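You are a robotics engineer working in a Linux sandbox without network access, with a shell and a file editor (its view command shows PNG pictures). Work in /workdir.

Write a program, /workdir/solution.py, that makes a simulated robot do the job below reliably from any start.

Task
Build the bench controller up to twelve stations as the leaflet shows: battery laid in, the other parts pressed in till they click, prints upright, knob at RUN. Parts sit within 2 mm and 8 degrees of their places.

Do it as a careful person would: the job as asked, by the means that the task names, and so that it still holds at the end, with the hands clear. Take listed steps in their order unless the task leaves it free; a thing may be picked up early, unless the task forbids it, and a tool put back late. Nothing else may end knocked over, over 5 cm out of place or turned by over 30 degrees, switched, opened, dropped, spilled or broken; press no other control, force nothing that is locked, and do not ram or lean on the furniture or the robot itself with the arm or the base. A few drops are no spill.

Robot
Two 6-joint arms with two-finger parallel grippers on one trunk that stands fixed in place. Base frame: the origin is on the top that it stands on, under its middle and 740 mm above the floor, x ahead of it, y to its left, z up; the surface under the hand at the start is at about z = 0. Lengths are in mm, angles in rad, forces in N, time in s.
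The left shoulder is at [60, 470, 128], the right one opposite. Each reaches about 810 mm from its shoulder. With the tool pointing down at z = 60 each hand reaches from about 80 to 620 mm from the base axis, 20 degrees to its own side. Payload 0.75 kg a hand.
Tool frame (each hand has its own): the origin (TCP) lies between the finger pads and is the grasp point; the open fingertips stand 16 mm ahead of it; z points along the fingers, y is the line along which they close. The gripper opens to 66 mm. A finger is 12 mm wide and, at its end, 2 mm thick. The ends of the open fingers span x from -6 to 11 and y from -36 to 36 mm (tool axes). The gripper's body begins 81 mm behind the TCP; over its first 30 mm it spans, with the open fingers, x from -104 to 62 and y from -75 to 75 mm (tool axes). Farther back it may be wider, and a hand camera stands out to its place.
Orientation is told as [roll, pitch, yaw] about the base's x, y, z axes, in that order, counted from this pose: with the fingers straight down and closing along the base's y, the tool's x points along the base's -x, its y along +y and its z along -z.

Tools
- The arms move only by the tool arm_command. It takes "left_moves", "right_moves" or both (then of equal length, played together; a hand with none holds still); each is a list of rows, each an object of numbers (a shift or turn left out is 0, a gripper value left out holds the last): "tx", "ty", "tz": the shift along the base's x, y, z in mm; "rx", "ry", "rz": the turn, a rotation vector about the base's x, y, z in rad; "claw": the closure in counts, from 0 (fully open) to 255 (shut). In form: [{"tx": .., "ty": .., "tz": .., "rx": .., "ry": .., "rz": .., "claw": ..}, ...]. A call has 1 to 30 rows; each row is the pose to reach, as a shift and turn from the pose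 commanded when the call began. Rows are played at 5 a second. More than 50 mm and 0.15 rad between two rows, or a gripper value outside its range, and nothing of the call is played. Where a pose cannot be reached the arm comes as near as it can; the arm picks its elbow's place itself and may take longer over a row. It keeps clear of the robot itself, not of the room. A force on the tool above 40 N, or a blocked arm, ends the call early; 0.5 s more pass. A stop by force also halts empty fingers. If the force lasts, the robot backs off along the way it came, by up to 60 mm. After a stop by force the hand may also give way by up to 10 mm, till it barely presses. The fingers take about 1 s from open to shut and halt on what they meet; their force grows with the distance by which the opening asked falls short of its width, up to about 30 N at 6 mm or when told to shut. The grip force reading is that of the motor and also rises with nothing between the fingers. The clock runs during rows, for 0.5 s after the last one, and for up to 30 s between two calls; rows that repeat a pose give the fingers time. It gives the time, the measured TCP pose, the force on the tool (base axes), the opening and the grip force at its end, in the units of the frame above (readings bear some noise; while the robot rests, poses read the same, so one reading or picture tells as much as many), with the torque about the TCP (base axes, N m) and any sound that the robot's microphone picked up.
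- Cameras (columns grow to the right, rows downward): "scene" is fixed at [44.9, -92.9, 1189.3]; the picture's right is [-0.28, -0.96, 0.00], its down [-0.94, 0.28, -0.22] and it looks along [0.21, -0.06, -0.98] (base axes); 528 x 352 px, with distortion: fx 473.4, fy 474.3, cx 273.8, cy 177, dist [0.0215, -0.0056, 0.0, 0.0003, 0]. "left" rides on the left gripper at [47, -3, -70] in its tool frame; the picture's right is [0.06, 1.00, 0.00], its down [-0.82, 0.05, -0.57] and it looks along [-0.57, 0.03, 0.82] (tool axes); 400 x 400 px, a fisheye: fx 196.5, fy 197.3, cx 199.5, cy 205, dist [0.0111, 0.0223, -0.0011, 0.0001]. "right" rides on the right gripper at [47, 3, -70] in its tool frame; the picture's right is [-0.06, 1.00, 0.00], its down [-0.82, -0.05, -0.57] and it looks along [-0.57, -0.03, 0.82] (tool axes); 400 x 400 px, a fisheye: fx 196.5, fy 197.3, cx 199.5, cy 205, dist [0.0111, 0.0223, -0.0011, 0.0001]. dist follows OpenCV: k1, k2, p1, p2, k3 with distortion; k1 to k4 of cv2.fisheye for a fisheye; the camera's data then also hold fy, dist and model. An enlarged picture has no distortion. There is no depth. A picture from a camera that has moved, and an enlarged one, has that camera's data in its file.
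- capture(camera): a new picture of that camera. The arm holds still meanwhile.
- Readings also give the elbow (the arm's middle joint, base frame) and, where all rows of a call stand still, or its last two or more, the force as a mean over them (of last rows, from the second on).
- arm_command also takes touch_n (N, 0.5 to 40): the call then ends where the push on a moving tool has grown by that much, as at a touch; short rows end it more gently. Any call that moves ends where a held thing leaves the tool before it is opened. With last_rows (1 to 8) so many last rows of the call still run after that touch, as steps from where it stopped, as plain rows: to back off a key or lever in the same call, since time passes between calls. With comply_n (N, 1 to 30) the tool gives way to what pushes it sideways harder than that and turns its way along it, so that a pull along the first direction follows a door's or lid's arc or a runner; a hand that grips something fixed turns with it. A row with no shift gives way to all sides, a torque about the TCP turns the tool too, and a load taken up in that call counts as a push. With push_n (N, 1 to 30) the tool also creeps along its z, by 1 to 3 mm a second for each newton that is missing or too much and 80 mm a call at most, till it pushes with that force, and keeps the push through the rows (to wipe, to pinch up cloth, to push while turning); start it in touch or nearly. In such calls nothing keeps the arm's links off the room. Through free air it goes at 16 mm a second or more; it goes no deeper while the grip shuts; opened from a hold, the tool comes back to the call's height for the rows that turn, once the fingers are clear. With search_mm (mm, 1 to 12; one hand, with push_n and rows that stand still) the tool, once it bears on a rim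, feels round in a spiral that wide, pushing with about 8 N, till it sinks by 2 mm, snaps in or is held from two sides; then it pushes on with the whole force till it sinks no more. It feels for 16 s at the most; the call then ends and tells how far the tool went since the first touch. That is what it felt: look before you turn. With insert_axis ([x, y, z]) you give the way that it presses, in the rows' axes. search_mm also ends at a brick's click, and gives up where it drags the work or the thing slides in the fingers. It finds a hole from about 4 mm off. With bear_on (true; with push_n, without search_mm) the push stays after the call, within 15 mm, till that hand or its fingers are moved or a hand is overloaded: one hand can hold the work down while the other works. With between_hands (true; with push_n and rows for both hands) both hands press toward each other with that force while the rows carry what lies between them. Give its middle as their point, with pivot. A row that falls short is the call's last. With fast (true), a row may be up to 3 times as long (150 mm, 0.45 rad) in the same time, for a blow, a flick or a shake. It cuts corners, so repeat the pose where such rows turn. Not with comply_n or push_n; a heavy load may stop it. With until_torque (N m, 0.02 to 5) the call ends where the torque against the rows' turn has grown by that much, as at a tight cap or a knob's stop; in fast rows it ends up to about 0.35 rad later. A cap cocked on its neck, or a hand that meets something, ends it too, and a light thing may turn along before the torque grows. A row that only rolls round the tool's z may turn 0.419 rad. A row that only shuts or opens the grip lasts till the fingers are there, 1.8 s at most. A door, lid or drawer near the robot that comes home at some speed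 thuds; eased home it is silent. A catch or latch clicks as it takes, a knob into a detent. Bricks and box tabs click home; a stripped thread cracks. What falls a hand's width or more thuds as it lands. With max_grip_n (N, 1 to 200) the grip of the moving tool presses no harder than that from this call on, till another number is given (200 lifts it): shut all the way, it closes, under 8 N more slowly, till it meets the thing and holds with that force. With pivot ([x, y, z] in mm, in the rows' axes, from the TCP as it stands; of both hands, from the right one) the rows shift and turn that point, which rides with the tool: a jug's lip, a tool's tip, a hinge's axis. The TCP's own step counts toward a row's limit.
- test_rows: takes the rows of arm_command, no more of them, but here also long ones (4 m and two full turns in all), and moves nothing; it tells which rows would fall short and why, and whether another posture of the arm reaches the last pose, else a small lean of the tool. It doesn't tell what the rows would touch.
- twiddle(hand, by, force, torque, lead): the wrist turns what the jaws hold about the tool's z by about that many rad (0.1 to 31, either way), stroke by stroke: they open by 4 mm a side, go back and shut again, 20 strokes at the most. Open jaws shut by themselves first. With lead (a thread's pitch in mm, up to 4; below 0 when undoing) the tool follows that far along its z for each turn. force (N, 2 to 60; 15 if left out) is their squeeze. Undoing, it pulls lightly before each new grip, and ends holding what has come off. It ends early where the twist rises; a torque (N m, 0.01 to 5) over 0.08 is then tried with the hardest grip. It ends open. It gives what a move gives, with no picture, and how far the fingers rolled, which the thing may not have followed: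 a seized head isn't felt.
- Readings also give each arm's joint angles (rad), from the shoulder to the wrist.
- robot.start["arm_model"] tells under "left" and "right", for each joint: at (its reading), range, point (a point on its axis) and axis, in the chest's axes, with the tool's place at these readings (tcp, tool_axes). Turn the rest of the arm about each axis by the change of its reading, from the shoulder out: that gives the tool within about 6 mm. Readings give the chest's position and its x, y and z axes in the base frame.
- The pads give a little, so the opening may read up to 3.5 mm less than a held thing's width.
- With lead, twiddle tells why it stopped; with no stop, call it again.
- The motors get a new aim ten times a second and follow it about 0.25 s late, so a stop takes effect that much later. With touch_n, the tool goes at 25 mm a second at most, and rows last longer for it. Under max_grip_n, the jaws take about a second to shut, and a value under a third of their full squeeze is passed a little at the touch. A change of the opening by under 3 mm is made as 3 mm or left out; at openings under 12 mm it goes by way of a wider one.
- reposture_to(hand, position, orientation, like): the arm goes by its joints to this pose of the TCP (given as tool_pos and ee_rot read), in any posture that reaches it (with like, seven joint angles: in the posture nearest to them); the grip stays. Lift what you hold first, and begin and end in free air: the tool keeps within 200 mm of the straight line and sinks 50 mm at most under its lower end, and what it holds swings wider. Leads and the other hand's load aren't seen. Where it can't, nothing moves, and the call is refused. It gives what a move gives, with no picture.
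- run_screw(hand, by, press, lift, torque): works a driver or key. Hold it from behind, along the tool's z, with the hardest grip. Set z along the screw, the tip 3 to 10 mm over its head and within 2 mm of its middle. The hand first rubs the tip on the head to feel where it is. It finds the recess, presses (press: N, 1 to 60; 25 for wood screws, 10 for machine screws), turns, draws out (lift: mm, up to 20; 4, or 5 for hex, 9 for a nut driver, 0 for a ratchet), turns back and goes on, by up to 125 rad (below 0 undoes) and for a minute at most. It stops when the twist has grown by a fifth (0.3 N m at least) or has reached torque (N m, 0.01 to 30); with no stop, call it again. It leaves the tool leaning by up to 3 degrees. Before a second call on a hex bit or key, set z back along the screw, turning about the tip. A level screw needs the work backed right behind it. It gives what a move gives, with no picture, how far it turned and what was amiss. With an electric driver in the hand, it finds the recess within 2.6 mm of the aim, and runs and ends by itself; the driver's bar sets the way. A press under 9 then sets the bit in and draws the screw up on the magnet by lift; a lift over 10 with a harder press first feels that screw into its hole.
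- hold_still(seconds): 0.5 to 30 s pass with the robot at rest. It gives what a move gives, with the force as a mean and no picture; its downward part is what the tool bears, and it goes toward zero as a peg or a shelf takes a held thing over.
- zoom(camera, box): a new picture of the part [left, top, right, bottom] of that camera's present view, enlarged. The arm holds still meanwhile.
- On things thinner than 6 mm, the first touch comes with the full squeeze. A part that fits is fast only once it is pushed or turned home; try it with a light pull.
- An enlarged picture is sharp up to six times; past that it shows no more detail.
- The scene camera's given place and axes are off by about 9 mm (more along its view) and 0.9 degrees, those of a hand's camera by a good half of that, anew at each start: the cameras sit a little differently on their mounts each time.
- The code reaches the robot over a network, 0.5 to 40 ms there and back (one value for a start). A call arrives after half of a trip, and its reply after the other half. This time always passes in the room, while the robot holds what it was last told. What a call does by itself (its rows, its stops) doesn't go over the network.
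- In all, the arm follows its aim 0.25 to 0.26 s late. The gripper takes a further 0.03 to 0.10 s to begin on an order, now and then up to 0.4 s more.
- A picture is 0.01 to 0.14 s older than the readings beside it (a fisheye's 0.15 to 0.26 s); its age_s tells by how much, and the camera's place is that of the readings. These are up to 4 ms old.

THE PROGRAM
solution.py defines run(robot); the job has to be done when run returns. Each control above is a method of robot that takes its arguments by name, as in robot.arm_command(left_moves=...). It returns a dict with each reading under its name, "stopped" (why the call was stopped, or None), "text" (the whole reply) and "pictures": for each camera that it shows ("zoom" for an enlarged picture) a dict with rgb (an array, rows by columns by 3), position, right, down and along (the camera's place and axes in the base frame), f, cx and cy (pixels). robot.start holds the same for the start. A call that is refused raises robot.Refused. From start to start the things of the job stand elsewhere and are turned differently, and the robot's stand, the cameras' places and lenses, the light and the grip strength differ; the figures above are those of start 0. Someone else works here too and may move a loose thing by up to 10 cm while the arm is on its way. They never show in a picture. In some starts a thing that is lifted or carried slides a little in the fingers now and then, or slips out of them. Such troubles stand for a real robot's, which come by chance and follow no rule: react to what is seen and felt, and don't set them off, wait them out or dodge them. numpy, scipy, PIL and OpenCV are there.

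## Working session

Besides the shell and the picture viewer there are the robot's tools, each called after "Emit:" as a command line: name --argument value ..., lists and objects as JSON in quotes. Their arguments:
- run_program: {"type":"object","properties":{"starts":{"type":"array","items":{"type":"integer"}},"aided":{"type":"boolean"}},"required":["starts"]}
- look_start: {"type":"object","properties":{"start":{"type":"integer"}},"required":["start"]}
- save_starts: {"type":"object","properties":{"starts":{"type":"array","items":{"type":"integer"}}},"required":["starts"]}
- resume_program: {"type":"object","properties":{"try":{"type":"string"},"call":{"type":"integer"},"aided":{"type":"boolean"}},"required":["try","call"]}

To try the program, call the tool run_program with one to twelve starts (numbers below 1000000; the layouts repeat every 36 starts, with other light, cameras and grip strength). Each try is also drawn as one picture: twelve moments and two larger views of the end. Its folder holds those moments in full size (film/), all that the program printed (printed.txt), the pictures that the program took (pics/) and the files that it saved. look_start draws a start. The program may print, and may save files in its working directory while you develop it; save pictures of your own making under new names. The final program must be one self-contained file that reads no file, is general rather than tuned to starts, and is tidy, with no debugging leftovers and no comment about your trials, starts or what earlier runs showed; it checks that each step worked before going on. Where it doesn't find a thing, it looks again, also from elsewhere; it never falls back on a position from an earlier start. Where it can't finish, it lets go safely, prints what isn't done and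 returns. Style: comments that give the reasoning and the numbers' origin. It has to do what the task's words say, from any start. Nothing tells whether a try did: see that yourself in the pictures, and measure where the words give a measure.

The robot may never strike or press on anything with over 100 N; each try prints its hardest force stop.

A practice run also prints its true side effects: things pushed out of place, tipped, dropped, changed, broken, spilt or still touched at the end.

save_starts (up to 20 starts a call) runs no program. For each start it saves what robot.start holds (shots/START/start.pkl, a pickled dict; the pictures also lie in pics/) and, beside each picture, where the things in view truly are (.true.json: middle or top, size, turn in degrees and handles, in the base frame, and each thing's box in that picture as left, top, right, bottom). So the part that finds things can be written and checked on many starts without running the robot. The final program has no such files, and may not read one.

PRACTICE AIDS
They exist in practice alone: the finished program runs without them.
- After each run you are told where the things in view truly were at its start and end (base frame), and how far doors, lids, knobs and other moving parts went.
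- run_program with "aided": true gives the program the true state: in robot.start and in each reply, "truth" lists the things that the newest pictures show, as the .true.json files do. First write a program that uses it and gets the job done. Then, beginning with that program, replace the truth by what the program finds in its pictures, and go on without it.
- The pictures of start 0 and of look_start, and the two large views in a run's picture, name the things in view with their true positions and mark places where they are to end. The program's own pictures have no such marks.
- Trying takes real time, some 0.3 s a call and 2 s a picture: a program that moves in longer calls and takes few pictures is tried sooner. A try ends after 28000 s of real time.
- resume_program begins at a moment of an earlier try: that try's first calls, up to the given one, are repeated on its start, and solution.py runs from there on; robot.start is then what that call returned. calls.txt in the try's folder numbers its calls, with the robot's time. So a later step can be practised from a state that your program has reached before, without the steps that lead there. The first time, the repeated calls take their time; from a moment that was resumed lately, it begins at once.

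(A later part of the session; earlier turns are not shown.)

```bash
cd /workdir && cat src/00_head.py src/10_shapes.py src/20_housing.py src/22_parts.py
```

```text
"""Builds the twelve-station bench controller with two soft arms and their hand cameras."""
import copy
import itertools
import math

import cv2
import numpy as np
from scipy import ndimage
from scipy.optimize import least_squares

# ---------------------------------------------------------------------------------------------
# Geometry. Poses are 4 x 4 matrices; lengths are in mm and angles in rad.
# ---------------------------------------------------------------------------------------------

DEG = math.pi / 180
EX, EY, EZ = np.eye(3)


def turn(vector):
    """The rotation matrix of a rotation vector."""
    return cv2.Rodrigues(np.asarray(vector, float))[0]


def rotvec(R):
    """The rotation vector of a rotation matrix."""
    v = np.array([R[2, 1] - R[1, 2], R[0, 2] - R[2, 0], R[1, 0] - R[0, 1]]) / 2
    sine, cosine = np.linalg.norm(v), (R[0, 0] + R[1, 1] + R[2, 2] - 1) / 2
    if sine < 1e-4:
        return v if cosine > 0 else cv2.Rodrigues(np.array(R[:3, :3]))[0].ravel()
    return v * math.atan2(sine, cosine) / sine


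def pose(p=(0, 0, 0), R=None):
    T = np.eye(4)
    T[:3, 3] = p
    if R is not None:
        T[:3, :3] = R
    return T


def inv(T):
    return pose(-T[:3, 3] @ T[:3, :3], T[:3, :3].T)


def apply(T, points):
    return np.asarray(points) @ T[:3, :3].T + T[:3, 3]


def step(x):
    """The pose of six numbers: a shift and a rotation vector."""
    return pose(x[:3], turn(x[3:]))


def unstep(T):
    return np.concatenate([T[:3, 3], rotvec(T)])


def gap(A, B):
    """The shift and the rotation vector, in base axes, that take pose A to pose B."""
    return np.concatenate([B[:3, 3] - A[:3, 3], rotvec(B[:3, :3] @ A[:3, :3].T)])


def raised(T, height):
    return pose(EZ * height) @ T


def unit(v):
    v = np.asarray(v, float)
    return v / np.maximum(np.linalg.norm(v, axis=-1, keepdims=True), 1e-12)


def stiffness(sigmas, frame=np.eye(4)):
    """Weights (6 x 6) that hold a body to a pose with these spreads, given in another frame.

    frame is the body's pose in that other frame; the spreads are three shifts and three turns
    about its origin.
    """
    R, p = frame[:3, :3], frame[:3, 3]
    carry = np.block([[R, np.cross(p, R.T).T], [np.zeros((3, 3)), R]])
    return carry / np.asarray(sigmas, float)[:, None]


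# ---------------------------------------------------------------------------------------------
# Shapes: convex solids with flat prints on them, and the edges that a camera sees of them.
# ---------------------------------------------------------------------------------------------

def rect(x, y, width, depth):
    return np.array([[-1, -1], [1, -1], [1, 1], [-1, 1]]) * [width / 2, depth / 2] + [x, y]


def circle(x, y, diameter, sides=24):
    a = np.arange(sides) * 2 * math.pi / sides
    return np.c_[np.cos(a), np.sin(a)] * diameter / 2 + [x, y]


def keyed(width, depth, cut):
    """A rectangle with its back right corner cut off, as the plug-in parts are keyed."""
    x, y = width / 2, depth / 2
    return np.array([[-x, -y], [x, -y], [x, y - cut], [x - cut, y], [-x, y]])


def level(outline, z):
    return np.c_[outline, np.full(len(outline), float(z))]


def face_normal(corners):
    return unit(np.cross(corners, np.roll(corners, -1, 0)).sum(0))


class Solid:
    """A convex body between two anticlockwise rings of corners; rounding is its edges' radius."""

    def __init__(self, low, high, rounding=0.0):
        n = len(low)
        self.rounding = rounding
        self.corners = np.vstack([low, high])
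        self.faces = [np.array([low[i], low[(i + 1) % n], high[(i + 1) % n], high[i]])
                      for i in range(n)] + [low[::-1], high]
        self.normals = np.array([face_normal(f) for f in self.faces])
        self.offsets = (self.corners @ self.normals.T).max(0)
        self.edges = []
        for i in range(n):
            j, side = (i + 1) % n, self.normals[i]
            self.edges += [(low[i], low[j], side, self.normals[n]),
                           (high[i], high[j], side, self.normals[n + 1]),
                           (low[i], high[i], side, self.normals[(i - 1) % n])]

    def contains(self, points):
        return (points @ self.normals.T < self.offsets).all(1)

    def hides(self, points, eye, grow=-0.15):
        """Which points it hides from the eye, when grown by that much on all sides."""
        outside = points @ self.normals.T - (self.offsets + grow)
        rate = (eye - points) @ self.normals.T
        cross = -outside / np.where(np.abs(rate) < 1e-9, 1e-9, rate)
        enter = np.where(rate < 0, cross, 0).max(1, initial=0)
        leave = np.where(rate >= 0, cross, 1).min(1, initial=1)
        return enter < leave


def prism(outline, z0, z1, rounding=0.0):
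    return Solid(level(outline, z0), level(outline, z1), rounding)


class Print:
    """A flat patch, anticlockwise from outside.

    contrast is its colour less that around it (zero if that varies); a faint one may not show.
    """

    def __init__(self, corners, contrast, tag='', faint=False):
        self.corners, self.contrast, self.tag, self.faint = corners, unit(contrast), tag, faint
        self.normal = face_normal(corners)


class Shape:
    """Solids and prints, with their edges cut into pieces about `spacing` long."""

    def __init__(self, solids, prints=(), spacing=2.5, screens=()):
        self.solids, self.prints, self.screens = list(solids), list(prints), list(screens)
        self.corners = np.vstack([s.corners for s in self.solids])
        self.middle = (self.corners.min(0) + self.corners.max(0)) / 2
        self.radius = np.linalg.norm(self.corners - self.middle, axis=1).max()
        lines = [(a, b, n1, n2, s.rounding, np.zeros(3), '', False, i)
                 for i, s in enumerate(self.solids) for a, b, n1, n2 in s.edges]
        lines += [(a, b, p.normal, p.normal, 0.0, p.contrast, p.tag, not p.faint, -1)
                  for p in self.prints for a, b in zip(p.corners, np.roll(p.corners, -1, 0))]
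        pieces = []
        for a, b, n1, n2, rounding, *looks in lines:
            along, length = unit(b - a), np.linalg.norm(b - a)
            straight = max(0.85 * length - 2 * rounding, 0.5 * length)  # corners blur
            count = max(1, round(straight / spacing))
            axis = (a + b) / 2 - rounding * (n1 + n2) / (1 + n1 @ n2)
            pieces += [(axis + along * straight * ((k + 0.5) / count - 0.5), along,
                        straight / count, n1, n2, rounding, *looks) for k in range(count)]
        (self.axis, self.along, self.length, self.n1, self.n2, self.rounding, self.contrast,
         self.tag, self.bold, self.owner) = map(np.array, zip(*pieces))
        # The facets of a round side meet at under 25 degrees and show only as its outline.
        self.sharp = (self.n1 == self.n2).all(1) | ((self.n1 * self.n2).sum(1) < math.cos(25 * DEG))

    def edges_from(self, eye):
        """The edge pieces that show: their numbers, middles, outward normals, and if outline."""
        ray = unit(eye - self.axis)
        f1, f2 = (ray * self.n1).sum(1), (ray * self.n2).sum(1)
        outline = (f1 > 0) != (f2 > 0)
        # A crease of a face seen nearly edge-on would be mixed up with the outline beside it.
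        k = np.flatnonzero(outline | (self.sharp & (np.minimum(f1, f2) > 0.12)))
        outline, mean = outline[k], unit(self.n1[k] + self.n2[k])
        out = unit(np.cross(self.along[k], ray[k]))
        out[outline & ((out * mean).sum(1) < 0)] *= -1
        points = self.axis[k] + self.rounding[k, None] * np.where(outline[:, None], out, mean)
        shown = np.ones(len(k), bool)
        for solid in self.screens:
            shown &= ~solid.hides(points, eye)
        for i, solid in enumerate(self.solids if len(self.solids) > 1 else []):
            shown &= ~solid.hides(points, eye) | (self.owner[k] == i)
        return k[shown], points[shown], out[shown], outline[shown]


# ---------------------------------------------------------------------------------------------
# The housing, measured by triangulation with the hand cameras. Its frame: the origin on the
# bench under its middle, x to the right as its prints read, y to the back, z up.
# ---------------------------------------------------------------------------------------------

LIGHTER, DARKER = np.ones(3), -np.ones(3)
HOUSING_SIZE = (294, 226)
RIM_Z, PANEL_Z = 85.0, 78.2
LEAFLET_SLOPE = 60 * DEG
SOCKET_DEPTH, SOCKET_MARGIN = 6.0, 7.2  # a socket is 3 mm of wall and 0.6 mm of play wider a side


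def socket_prints(name, x, y, floor, size, contrast, pins):
    """A socket's rim, and its gold contacts, which show only while it is empty."""
    rim = rect(x, y, size[0] + SOCKET_MARGIN, size[1] + SOCKET_MARGIN)
    return [Print(level(rim, floor + SOCKET_DEPTH), contrast)] + [
        Print(level(rect(x + side * pin, y, 2.4, 8.2), floor + 0.2), (1, 0.8, 0.1), tag=name)
        for pin in pins for side in (-1, 1)]


def housing_shape():
    prints = [Print(level(outline, PANEL_Z), contrast) for outline, contrast in
              [(rect(34, 57.5, 208, 93), LIGHTER), (rect(-18, 80.9, 64, 34), DARKER),
               (rect(-18, 80.9, 57, 28.2), LIGHTER), (rect(-18, 45.9, 96, 22.1), DARKER)]
              + [(circle(-54.5 + 24.3 * i, 46, 16.1, 16), LIGHTER) for i in range(4)]
              + [(circle(x, y, 2.6, 4), DARKER) for x, y in circle(88, 58, 46.3, 8)]]
    prints.append(Print(level(rect(49, -36, 179.2, 51.2), 52), LIGHTER))  # the six bays as one
    for i in range(6):
        x = -26 + 30 * i
        prints += socket_prints(f'bay {i + 1}', x, -36, 46, (22, 44), LIGHTER, (2.06, 6.17))[1:]
        prints += socket_prints(f'terminal {i + 1}', x, -83, 58, (20, 16), (-0.5, 1, 0), (3.68,))
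    prints += socket_prints('fuse', -56, -36, 46, (16, 30), (-0.5, 0, 1), (3,))
    prints += socket_prints('common terminal', -56, -83, 58, (20, 16), LIGHTER, (3.68,))
    prints += socket_prints('sensor link', -110, 3, 68, (22, 16), (1, 0.3, 0), (4,))
    prints += socket_prints('battery', -110, 66.5, 68, (26, 48), LIGHTER, ())
    for i, y in enumerate((-44, -86)):
        prints += [Print(level(circle(-110, y, 27.2), 73), LIGHTER),
                   Print(level(circle(-110, y, 19.3), 71.8), DARKER, tag=f'cap {i + 1}')]
    walls = [rect(0, -110.5, 294, 5), rect(0, 111.5, 294, 3), rect(-145.5, 0, 3, 226),
             rect(145, 0, 4, 226), rect(34, 5, 224, 3), rect(-76.2, -52, 3, 116)]
    screens = [prism(w, 0, RIM_Z - 0.5) for w in walls] + [
        prism(rect(34, 58, 216, 100), 0, 78), prism(rect(-110, 0, 68, 220), 0, 68),
        prism(rect(34, -83, 210, 23), 0, 58)]
    return Shape([prism(rect(0, 0, *HOUSING_SIZE), 12, RIM_Z + 0.4, rounding=1.2)], prints, 6, screens)


HOUSING = housing_shape()
HOUSING_OUTLINE = Shape(HOUSING.solids, HOUSING.prints[:4], 6)  # nothing that repeats


# ---------------------------------------------------------------------------------------------
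# The parts, as fitted to close pictures. A part's frame has the origin in the middle of its foot
# and, once it is fitted, the housing's axes.
# ---------------------------------------------------------------------------------------------

def on_side(outline, normal, distance):
    """An outline (to the right, up) on the upright face with this outward normal."""
    return outline @ np.array([np.cross(EZ, normal), EZ]) + normal * distance


def lathe(*rings):
    """A round body from its diameters at rising heights."""
    return [Solid(level(circle(0, 0, d0), z0), level(circle(0, 0, d1), z1))
            for (d0, z0), (d1, z1) in zip(rings, rings[1:]) if z1 > z0]


class Kind:
    """A kind of part.

    colour is its RGB as a share of the bench's. Each grip is the point that the fingertips pinch,
    the line that they close along, the width there, and a cost for the less handy ones. rests
    are the ways up that it can lie, and a round part may be fitted at any turn.
    """

    def __init__(self, name, shape, colour, grips, rests=(EZ, EX, -EX, EY, -EY, -EZ), is_round=False):
        self.name, self.shape, self.colour = name, shape, np.array(colour)
        self.grips, self.is_round = grips, is_round
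        self.rests = [self.lying(up) for up in rests]

    def lying(self, up):
        """Its pose with that side up and its middle over the origin."""
        axis = np.cross(up, EZ) if abs(up[2]) < 1 else EX
        T = pose(R=turn(axis * math.acos(up[2]))) @ pose(-self.shape.middle)
        return raised(T, -apply(T, self.shape.corners)[:, 2].min())


# Fingertips stay 10 mm above a part's foot, which leaves 4 mm over its socket's rim.
MODULE = Kind(
    'module',
    Shape([prism(keyed(22, 44, 5), 0, 22, 0.4), prism(rect(0, -2.7, 15.6, 6), 20, 32, 0.7)],
          [Print(on_side(rect(side[0] * (7.05 * i - 12.1), 13.3, 1.7, 11.4), side, 11), DARKER, faint=True)
           for i in range(4) for side in (EX, -EX)]  # vents
          + [Print(level(rect(0, 9.4, 19, 13), 22), LIGHTER)]),  # label
    (0.28, 0.29, 0.33),
    [((0, -2.7, 24.5), EY, 6, 0), ((0, 0, 11), EY, 44, 0.1), ((0, -2.7, 16), EZ, 32, 0.8),
     ((0, -17.5, 11), EZ, 22, 2), ((0, 12, 11), EZ, 22, 1.2)])
BLOCK = Shape(
    [prism(keyed(20, 16, 5), 0, 19, 0.3)],
    [Print(level(circle(x, -1.2, 5.8, 10), 19.5), np.zeros(3)) for x in (-4.1, 4.1)]  # screws
    + [Print(on_side(rect(x, 10.5, 4.4, 5.2), -EY, 8), DARKER) for x in (-4.1, 4.1)],  # wire holes
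    spacing=1.8)
BLOCK_GRIPS = [((0, 0, 10), EY, 16, 0), ((0, -1, 10), EX, 20, 0.3)]
GREEN_BLOCK = Kind('green block', BLOCK, (0.32, 0.64, 0.44), BLOCK_GRIPS)
WHITE_BLOCK = Kind('white block', BLOCK, (0.8, 0.81, 0.87), BLOCK_GRIPS)
FUSE = Kind(
    'fuse carrier',
    Shape([prism(keyed(16, 30, 5), 0, 21, 0.4)],
          [Print(level(rect(-4.3, -1.6, 1.2, 5.7), 21), LIGHTER)], spacing=1.8),  # a letter's stem
    (0.33, 0.5, 0.96),
    [((0, 0, 11), EY, 30, 0), ((0, 0, 11), EX, 16, 0), ((0, 0, 10.5), EZ, 21, 0.3)])
LINK = Kind(
    'sensor link',
    Shape([prism(keyed(22, 16, 5), 0, 18.2, 0.4)],
          [Print(level(rect(x, -1.9, 1.1, 5.1), 18.2), DARKER) for x in (-7.6, -3.2, 4)],  # letters' stems
          spacing=1.8),
    (0.93, 0.55, 0.32),
    [((0, 0, 10), EY, 16, 0), ((0, -1, 10), EX, 22, 0.3)])
BATTERY = Kind(
    'battery',
    Shape([prism(rect(0, -2, 26, 44), 0, 17, 1.5)],
          [Print(level(rect(0, 13.6, 23.8, 10.3), 17), (-1, -1, 0))]),  # the black band by the terminals
    (0.85, 0.7, 0.28),
    [((0, -2, 10), EX, 26, 0), ((0, -13, 10), EX, 26, 2), ((0, 9, 10), EX, 26, 2), ((0, 0, 9), EY, 48, 3)])
CAP = Kind(
    'cap', Shape(lathe((17.6, 0), (17.6, 6), (24, 5), (24, 16), (22, 17))),
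    (0.88, 0.31, 0.36),
    [((0, 0, 9), turn(EZ * k * 30 * DEG) @ EY, 24, 0) for k in range(6)],
    rests=(EZ, EX, -EZ), is_round=True)
KNOB = Kind(
    'knob',
    Shape([*lathe((41, 0), (41, 5), (36, 8)), prism(rect(0, 0, 10.4, 37.5), 5, 20, 2.2)],
          [Print(level(rect(0, 10.5, 2.5, 13.3), 20), LIGHTER)]),  # the pointer; RUN lies to the back
    (0.25, 0.26, 0.3),
    [((0, 0, 11.5), EX, 10.4, 0), ((0, 0, 12), EY, 37.5, 1.5)],
    rests=(EZ, -EZ))
COVER = Kind(
    'cover',
    Shape([prism(rect(0, 0, 215.4, 109.4), 0, 2, 0.3), prism(rect(0, 0, 33.5, 12), 1, 17.5, 1.0)],
          [Print(level(rect(35.4, 37.9, 121.5, 17.2), 2), (1, 0.5, -0.3))], spacing=4),  # yellow label
    (0.31, 0.47, 0.44),
    [((0, 0, 6.5), EY, 12, 0), ((0, 0, 6.5), EX, 33.5, 5)],
    rests=(EZ,))


class Socket:
    """A part's place in the housing; it first meets the socket `depth` above that."""

    def __init__(self, name, kind, place, depth=SOCKET_DEPTH, snaps=True):
        self.name, self.kind, self.place, self.depth, self.snaps = name, kind, pose(place), depth, snaps


# The leaflet's steps 2 to 8, in order.
JOB = [*[Socket(f'bay {i + 1}', MODULE, (-26 + 30 * i, -36, 46)) for i in range(6)],
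       *[Socket(f'terminal {i + 1}', GREEN_BLOCK, (-26 + 30 * i, -83, 58)) for i in range(6)],
       Socket('fuse', FUSE, (-56, -36, 46)),
       Socket('common terminal', WHITE_BLOCK, (-56, -83, 58)),
       Socket('sensor link', LINK, (-110, 3, 68)),
       Socket('battery', BATTERY, (-110, 66.5, 68), snaps=False),
       Socket('cap 1', CAP, (-110, -44, 68), depth=5),
       Socket('cap 2', CAP, (-110, -86, 68), depth=5),
       Socket('knob', KNOB, (88, 58, 79), depth=9),
       Socket('cover', COVER, (34.3, -52.3, 80), depth=5)]
```

```bash
cd /workdir && cat src/30_vision.py src/32_findhousing.py src/34_findpart.py src/40_gripper.py
```

```text
# ---------------------------------------------------------------------------------------------
# Measuring a shape's pose in a picture by its edges.
# ---------------------------------------------------------------------------------------------

class Picture:
    """An enlarged picture, which is free of distortion.

    camera is its pose in the base frame, and bench the colour that the bench has in it.
    """

    def __init__(self, data, camera, bench=None):
        self.rgb = data['rgb'].astype(np.float32)
        self.f, self.centre = data['f'], np.array([data['cx'], data['cy']])
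        self.size = np.array(self.rgb.shape[1::-1])
        self.camera, self.bench = camera, bench

    def project(self, points):
        """Pixels of points that are given in the camera's frame."""
        return points[..., :2] / np.maximum(points[..., 2:], 1e-3) * self.f + self.centre

    def pixels(self, points):
        """Pixels of points that are given in the base frame."""
        return self.project(apply(inv(self.camera), points))

    def scale_at(self, point):
        """Pixels per mm at a point of the base frame."""
        return self.f / max((point - self.camera[:3, 3]) @ self.camera[:3, 2], 20)

    def holds(self, pixels, margin=2):
        return ((pixels >= margin) & (pixels <= self.size - 1 - margin)).all(-1)

    def on_level(self, pixels, z):
        """Where the rays through these pixels meet the height z."""
        flat = (np.asarray(pixels) - self.centre) / self.f
        rays = np.concatenate([flat, np.ones_like(flat[..., :1])], -1) @ self.camera[:3, :3].T
        eye = self.camera[:3, 3]
        return eye + rays * (z - eye[2]) / np.minimum(rays[..., 2:], -1e-3)


def stated_camera(data):
    """A camera's pose as a picture's data state it; their rounded axes are squared up."""
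    U, _, V = np.linalg.svd(np.array([data['right'], data['down'], data['along']]).T)
    return pose(data['position'], U @ V)


def sample(image, pixels):
    pixels = pixels.astype(np.float32)
    return cv2.remap(image, pixels[..., 0], pixels[..., 1], cv2.INTER_LINEAR,
                     borderMode=cv2.BORDER_REPLICATE)


class Edges:
    """The edge pieces of a shape at pose T that lie in a picture.

    blockers are (solid, pose) pairs that may stand in the way; prints whose tag is in `covered`
    are left out.
    """

    def __init__(self, picture, shape, T, blockers=(), covered=()):
        seen = inv(picture.camera) @ T
        k, points, out, outline = shape.edges_from(inv(seen)[:3, 3])
        in_camera = apply(seen, points)
        keep = picture.holds(picture.project(in_camera)) & (in_camera[:, 2] > 20)
        if covered:
            keep &= ~np.isin(shape.tag[k], list(covered))
        for solid, place in blockers:
            back = inv(place)
            keep &= ~solid.hides(apply(back @ T, points), apply(back, picture.camera[:3, 3]), 0.5)
        self.picture, self.shape = picture, shape
        self.index, self.points, self.outline = k[keep], points[keep], outline[keep]
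        self.pixels = picture.project(in_camera[keep])
        half = shape.along[self.index] * shape.length[self.index, None] / 2
        self.half = picture.project(apply(seen, self.points + half)) - self.pixels
        self.normal = unit(self.half[:, ::-1] * [1, -1])
        outward = picture.project(apply(seen, self.points + 0.1 * out[keep])) - self.pixels
        self.normal[(self.normal * outward).sum(1) < 0] *= -1

    def candidates(self, reach, most=4):
        """Offsets (px) and strengths (0 to 1) of the clearest steps across each piece."""
        across = np.arange(-math.ceil(reach) - 8, math.ceil(reach) + 9)
        line = self.pixels[:, None] + across[:, None] * self.normal[:, None]
        profile = np.mean([sample(self.picture.rgb, line + t * self.half[:, None])
                           for t in np.linspace(-0.86, 0.86, 7)], 0)
        # Taking off the broad slope leaves sharp steps and drops soft shadows.
        broad, narrow = (ndimage.gaussian_filter1d(profile, width, axis=1, order=1, mode='nearest')
                         for width in (4.0, 1.0))
        fall, contrast = -narrow, self.shape.contrast[self.index]
        slope = np.where(contrast.any(1)[:, None], (fall * contrast[:, None]).sum(2),
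                         np.linalg.norm(fall, axis=2))
        a, b, c = slope[:, 6:-8], slope[:, 7:-7], slope[:, 8:-6]
        floor = 0.8 + 0.006 * profile[:, 7:-7].mean(2)  # what grain gives, in grey levels a pixel
        sharp = b - np.maximum((broad * unit(narrow)).sum(2), 0)[:, 7:-7]
        clear = np.where((b > a) & (b >= c) & (sharp > 0), sharp / floor, 0)
        offset = across[7:-7] + 0.5 * (a - c) / np.minimum(a - 2 * b + c, -1e-6)
        best = np.argsort(-clear, 1)[:, :most]
        clear, offset = np.take_along_axis(clear, best, 1), np.take_along_axis(offset, best, 1)
        # Sharpening leaves faint echoes beside a strong step, so each counts against the strongest.
        strength = clear ** 2 / (clear ** 2 + 1 + (0.25 * clear[:, :1]) ** 2)
        return np.where(clear > 0, offset, 0), strength


class Fit:
    """A shape's pose in the base frame as found in one picture.

    support is the share of its edges that were found, count how many were looked for, and
    information the inverse covariance that they give, for a step in the shape's own frame.
    """

    def __init__(self, T, support=0.0, count=0, information=None, edges=None, found=None):
        self.T, self.support, self.count = T, support, count
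        self.information, self.edges, self.found = information, edges, found


def fit_edges(picture, shape, T, hold, reach, blockers=(), covered=(), prior=None):
    """Moves the pose T till the shape's edges lie on the picture's.

    The search begins `reach` pixels to either side and narrows by halves. Each piece is drawn
    to all steps near it by their likelihood, so clutter and missing edges do little harm.
    `hold` (see stiffness) ties the result to `prior`, or to T.
    """
    prior, to_camera = T if prior is None else prior, inv(picture.camera)
    while True:
        edges = Edges(picture, shape, T, blockers, covered)
        if len(edges.index) < 8:
            return Fit(T)
        offset, strength = edges.candidates(reach + 1)
        for spread in np.maximum(reach * np.array([0.6, 0.5, 0.4, 0.3]), 0.6):
            seen = to_camera @ T
            X = apply(seen, edges.points)
            miss = offset - ((picture.project(X) - edges.pixels) * edges.normal).sum(1)[:, None]
            like = strength * np.exp(-0.5 * (miss / spread) ** 2)
            share = like / (like.sum(1, keepdims=True) + 0.15)
            depth = -(edges.normal * X[:, :2]).sum(1) / X[:, 2]
            push = np.c_[edges.normal, depth] * (picture.f / X[:, 2:]) @ seen[:3, :3]
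            # Pieces of one edge err together, so none is trusted to better than a pixel.
            noise = max(spread, 1.0)
            J = np.c_[push, np.cross(edges.points, push)] / noise
            information = (J * share.sum(1)[:, None]).T @ J
            pull = J.T @ (share * miss).sum(1) / noise - hold.T @ hold @ unstep(inv(prior) @ T)
            T = T @ step(np.linalg.solve(information + hold.T @ hold, pull))
        if reach <= 2:
            # The shapes are true to about 0.15 mm.
            slack = np.hypot(0.8, 0.15 * picture.f / X[:, 2:])
            found = (strength * np.exp(-0.5 * (miss / slack) ** 2)).max(1)
            return Fit(T, found.mean(), len(found), information, edges, found)
        reach = max(reach / 2, 2)


def top_view(picture, T, size, scale):
    """The picture laid on the x-y plane of pose T (size in mm, scale in px/mm), and its mask."""
    u, v = np.meshgrid(*[(np.arange(round(s * scale)) + 0.5) / scale - s / 2 for s in size])
    pixels = picture.pixels(apply(T, np.dstack([u, v, 0 * u])))
    return sample(picture.rgb, np.clip(pixels, -9, 9999)), picture.holds(pixels, 0)


def find_housing(picture, blockers=()):
    """Finds the housing, which faces the robot somewhere in front of it, by its light panel."""
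    scale, size, plane = 0.25, np.array([900, 1300]), pose((350, 0, PANEL_Z))
    view, mask = top_view(picture, plane, size, 2 * scale)
    grey = np.where(mask, view.mean(2), picture.rgb.mean()).astype(np.float32)
    grey = cv2.GaussianBlur(cv2.resize(grey, None, fx=0.5, fy=0.5), (0, 0), 1)
    # Greys as against the bench's: the box, the panel, its key bar and its display.
    patches = [(rect(0, 0, 320, 252), 0.8), (rect(0, 0, *HOUSING_SIZE), 0.25),
               (rect(34, 57.5, 208, 93), 0.9), (rect(-18, 46, 96, 22), 0.5), (rect(-18, 81, 64, 34), 0.5)]
    guesses = []
    for yaw in np.arange(-150, -29, 6) * DEG:
        pattern = np.zeros((103, 103), np.float32)
        for outline, value in patches:
            corners = outline @ turn(EZ * yaw)[:2, :2].T * scale + 51
            cv2.fillConvexPoly(pattern, np.round(corners * 8).astype(np.int32), value, shift=3)
        window = (pattern > 0) / np.count_nonzero(pattern)
        pattern[pattern > 0] -= pattern[pattern > 0].mean()
        variance = cv2.filter2D(grey * grey, -1, window) - cv2.filter2D(grey, -1, window) ** 2
        _, score, _, at = cv2.minMaxLoc(cv2.filter2D(grey, -1, pattern) / np.sqrt(variance + 100))
        shift = (np.array(at) + 0.5) / scale - size / 2
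        guesses.append((score, plane @ pose((*shift, -PANEL_Z), turn(EZ * yaw))))
    fits = []
    for _, T in sorted(guesses, key=lambda g: -g[0])[:4]:
        pixel = picture.f / np.linalg.norm(T[:3, 3] - picture.camera[:3, 3])
        hold = stiffness([20, 20, 20, 0.06, 0.06, 0.1])
        rough = fit_edges(picture, HOUSING_OUTLINE, T, hold, max(20 * pixel, 6), blockers)
        fits.append(fit_edges(picture, HOUSING, rough.T, hold, 4, blockers))
    return max(fits, key=lambda fit: fit.support * fit.count)


def find_leaflet(views, housing):
    """The leaflet's pose in the housing's frame: x along its foot, y up its slope.

    It stands behind the housing, and the two dark figures in its lowest row give it away.
    """
    spots = np.array(list(itertools.product(np.arange(-204, 205, 12), np.arange(12, 97, 12))))
    dark = (np.abs(np.abs(spots) - [101, 53]) < [46, 33]).all(1)
    shifts = level(np.array(list(itertools.product(range(-140, 141, 4), range(160, 341, 3)))), 0)
    turns = [pose(R=turn(EZ * yaw * DEG) @ turn(EX * LEAFLET_SLOPE)) for yaw in range(-16, 17)]
    scores = np.zeros((len(turns), len(shifts)))
    for picture, blockers in views:
        grey = cv2.GaussianBlur(picture.rgb.mean(2), (0, 0), 1)
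        for solid, place in blockers:
            outline = cv2.convexHull(picture.pixels(apply(place, solid.corners)).astype(np.int32))
            cv2.fillConvexPoly(grey, outline, float(np.median(picture.rgb)))
        for score, T in zip(scores, turns):
            seen = sample(grey, picture.pixels(apply(housing, apply(T, level(spots, 0)) + shifts[:, None])))
            score += seen[:, ~dark].mean(1) - seen[:, dark].mean(1)
    row, column = np.unravel_index(scores.argmax(), scores.shape)
    return pose(shifts[column]) @ turns[row]


def likeness(rgb, bench, kind):
    """How like the kind's colour (0 to 1) each pixel is, in light or in shade."""
    colour = (rgb + 4) / bench
    brightness = np.linalg.norm(colour, axis=-1) / np.linalg.norm(kind.colour)
    hue_error = np.linalg.norm(unit(colour) - unit(kind.colour), axis=-1)
    # Glare pales a colour, so the stronger it is the more it may differ.
    allowed = 0.07 + 0.25 * np.linalg.norm(unit(kind.colour) - unit(LIGHTER))
    return np.clip(2.5 - 2 * hue_error / allowed, 0, 1) * np.clip((2.0 - brightness) / 0.5, 0, 1)


def evidence(fit):
    """How well a fit explains the picture, in mm of edge: found ones count, missing ones count against.

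    An outline always shows, while a crease between like faces often doesn't. Bold prints count
    double, as they tell ways of lying apart that have the same outline.
    """
    if not fit.count:
        return -1.0
    edges = fit.edges
    length = 2 * np.linalg.norm(edges.half, axis=1) / edges.picture.scale_at(fit.T[:3, 3])
    return length @ np.select([edges.outline, edges.shape.bold[edges.index]],
                              [fit.found - 0.35, 2 * fit.found - 0.5], fit.found - 0.15)


def rough_poses(picture, kind, foot, reach, blockers, most=12):
    """The likeliest ways that a part lies within reach (mm) of foot, by the edges' directions."""
    shape, scale = kind.shape, 24 / kind.shape.radius  # a turn of 10 degrees is then 4 px at most
    shift, centre = round(reach * scale), foot + EZ * shape.middle[2]
    # The picture is redrawn as if the camera looked straight at the place.
    half = 36 + shift
    along = centre - picture.camera[:3, 3]
    right = unit(np.cross(picture.camera[:3, 1], along))
    camera = pose(picture.camera[:3, 3], np.c_[right, np.cross(unit(along), right), unit(along)])
    f = scale * np.linalg.norm(along)
    u, v = np.meshgrid(*[(np.arange(2 * half + 1) - half) / f] * 2)
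    blurred = cv2.GaussianBlur(picture.rgb, (0, 0), max(0.4 * picture.scale_at(centre) / scale, 0.3))
    rgb = sample(blurred, picture.pixels(apply(camera, np.dstack([u, v, np.ones_like(u)]))))
    small = Picture(dict(rgb=rgb, f=f, cx=half, cy=half), camera)
    gx, gy = cv2.Sobel(rgb, -1, 1, 0) / 8, cv2.Sobel(rgb, -1, 0, 1) / 8
    layers = []
    for angle in np.arange(12) * math.pi / 12:
        across = ((gx * math.cos(angle) + gy * math.sin(angle)) ** 2).sum(2)
        lengthwise = (gx * gx + gy * gy).sum(2) - across
        layers.append(cv2.blur(across / (across + 8 * lengthwise + 40), (3, 3)))
    layers.append(likeness(rgb, picture.bench, kind))
    windows = np.lib.stride_tricks.sliding_window_view(np.array(layers), (2 * shift + 1,) * 2, (1, 2))

    def gather(layer, pixels, weights):
        x, y = np.clip(np.round(pixels).astype(int) - shift, 0, 72).T
        return np.tensordot(weights.astype(np.float32), windows[layer, y, x], 1)

    poses = []
    for rest in kind.rests:
        turns = []
        for yaw in np.arange(0, 10 if kind.is_round and abs(rest[2, 2]) > 0.9 else 360, 10) * DEG:
            T = pose(foot, turn(EZ * yaw)) @ rest
            edges = Edges(small, shape, T, blockers)
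            length = np.linalg.norm(edges.half, axis=1)
            layer = np.round(np.arctan2(*edges.normal.T[::-1]) * 12 / math.pi).astype(int) % 12
            rim, out = edges.pixels[edges.outline], 1.5 * edges.normal[edges.outline]
            score = (gather(layer, edges.pixels, length) - 0.3 * length.sum()
                     + 0.5 * gather(12, rim - out, length[edges.outline])
                     - 0.5 * gather(12, rim + out, length[edges.outline]))
            _, best, _, at = cv2.minMaxLoc(score)
            turns.append((best, pose(small.on_level(np.array(at) + 36.0, centre[2]) - centre) @ T))
        poses += [t for i, t in enumerate(turns)
                  if t[0] >= max(turns[i - 1][0], turns[(i + 1) % len(turns)][0])]
    return [T for _, T in sorted(poses, key=lambda p: -p[0])[:most]]


def fit_lying(picture, kind, T, blockers, reach=2.5, slack=0.3):
    """Fits a part that rests on something level; slack (mm) is how well its height is known."""
    about_middle = pose(-apply(T, kind.shape.middle)) @ T
    hold = stiffness([10, 10, slack, 0.01 * slack, 0.01 * slack, 0.2], about_middle)
    return fit_edges(picture, kind.shape, T, hold, reach * picture.scale_at(T[:3, 3]), blockers)


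def find_part(picture, kind, foot, reach, blockers=(), slack=0.3):
    """Fits of the ways that a part near foot may lie, the best first."""
    fits = [fit_lying(picture, kind, T, blockers, max(2, kind.shape.radius / 9), slack)
            for T in rough_poses(picture, kind, foot, reach, blockers)]
    return sorted(fits, key=evidence, reverse=True)


def shows(fit, kind):
    """Whether a fit is of a real part: its outline is there, with the part's colour inside."""
    if evidence(fit) < 20 or fit.edges.outline.sum() < 8:
        return False
    edges, picture = fit.edges, fit.edges.picture
    inside = picture.pixels(apply(fit.T, edges.points)) - 1.5 * picture.scale_at(fit.T[:3, 3]) * edges.normal
    colours = sample(picture.rgb, inside[None, edges.outline])
    if kind is WHITE_BLOCK and np.median(colours / picture.bench) < 0.42:  # black has the same hue
        return False
    return fit.found[edges.outline].mean() > 0.5 and likeness(colours, picture.bench, kind).mean() > 0.3


def spots(view, seen, bench, kind):
    """Rows and columns where a top view (2 mm a pixel) may show a part, the likeliest first."""
    if kind is KNOB:  # it is as black as a module, and told from one in the close picture
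        return []
    if kind is WHITE_BLOCK:  # it has the bench's colour, but the bench has no fine detail
        grey = view.mean(2) / bench.mean()
        like = np.minimum(np.abs(cv2.GaussianBlur(grey, (0, 0), 0.8) - cv2.GaussianBlur(grey, (0, 0), 2)) * 40, 1)
    else:
        like = likeness(view, bench, kind)
    like, size = (like * seen).astype(np.float32), kind.shape.radius / 2
    score = cv2.GaussianBlur(like, (0, 0), 0.3 * size) - cv2.GaussianBlur(like, (0, 0), 1.3 * size)
    peaks = np.argwhere((score == ndimage.maximum_filter(score, round(2 * size))) & (score > 0.3))
    return sorted(map(tuple, peaks), key=lambda peak: -score[peak])[:2 if kind is WHITE_BLOCK else 8]


# ---------------------------------------------------------------------------------------------
# The gripper. Here its frame has the origin midway between the fingertips, 16 mm ahead of the
# TCP, since the fingers toe in and grip with their ends.
# ---------------------------------------------------------------------------------------------

TIP_AHEAD = 16.0
FULL_OPENING = 66.0
DOWN = np.diag([-1.0, 1.0, -1.0])  # the tool's axes at roll, pitch and yaw 0


def finger_solids(opening, length=60.0):
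    """The two wedges, as fitted to their outlines in the hand cameras."""
    def ring(side, back):
        near, far = 5.1 + 0.215 * back, -5.1 - 0.337 * back
        inner, outer = opening / 2 + 0.08 + 0.096 * back, opening / 2 + 1.5 + 0.437 * back
        return level(rect((near + far) / 2, side * (inner + outer) / 2, near - far, outer - inner), -back)
    return [Solid(ring(side, length), ring(side, 0)) for side in (-1, 1)]


def find_fingers(picture, opening):
    """The gripper's pose in a picture whose camera pose is given in the gripper's own frame."""
    shape = Shape(finger_solids(opening, 36), spacing=1.5)
    shape.sharp[:] = False  # black on black: only the outlines show, and not those of the cut ends
    shape.contrast[:] = unit(DARKER)
    shape.tag = np.where(shape.axis[:, 2] < -35, 'cut', '')
    hold = stiffness([4, 4, 4, 0.006, 0.006, 0.006], inv(picture.camera))  # the mount's stated errors
    fits = [fit_edges(picture, shape, pose(shift), hold, 24, covered=['cut'], prior=np.eye(4))
            for shift in [(0, 0, 0), (6, 0, 0), (-6, 0, 0), (0, 6, 0), (0, -6, 0)]]
    return max(fits, key=lambda fit: fit.support)
```

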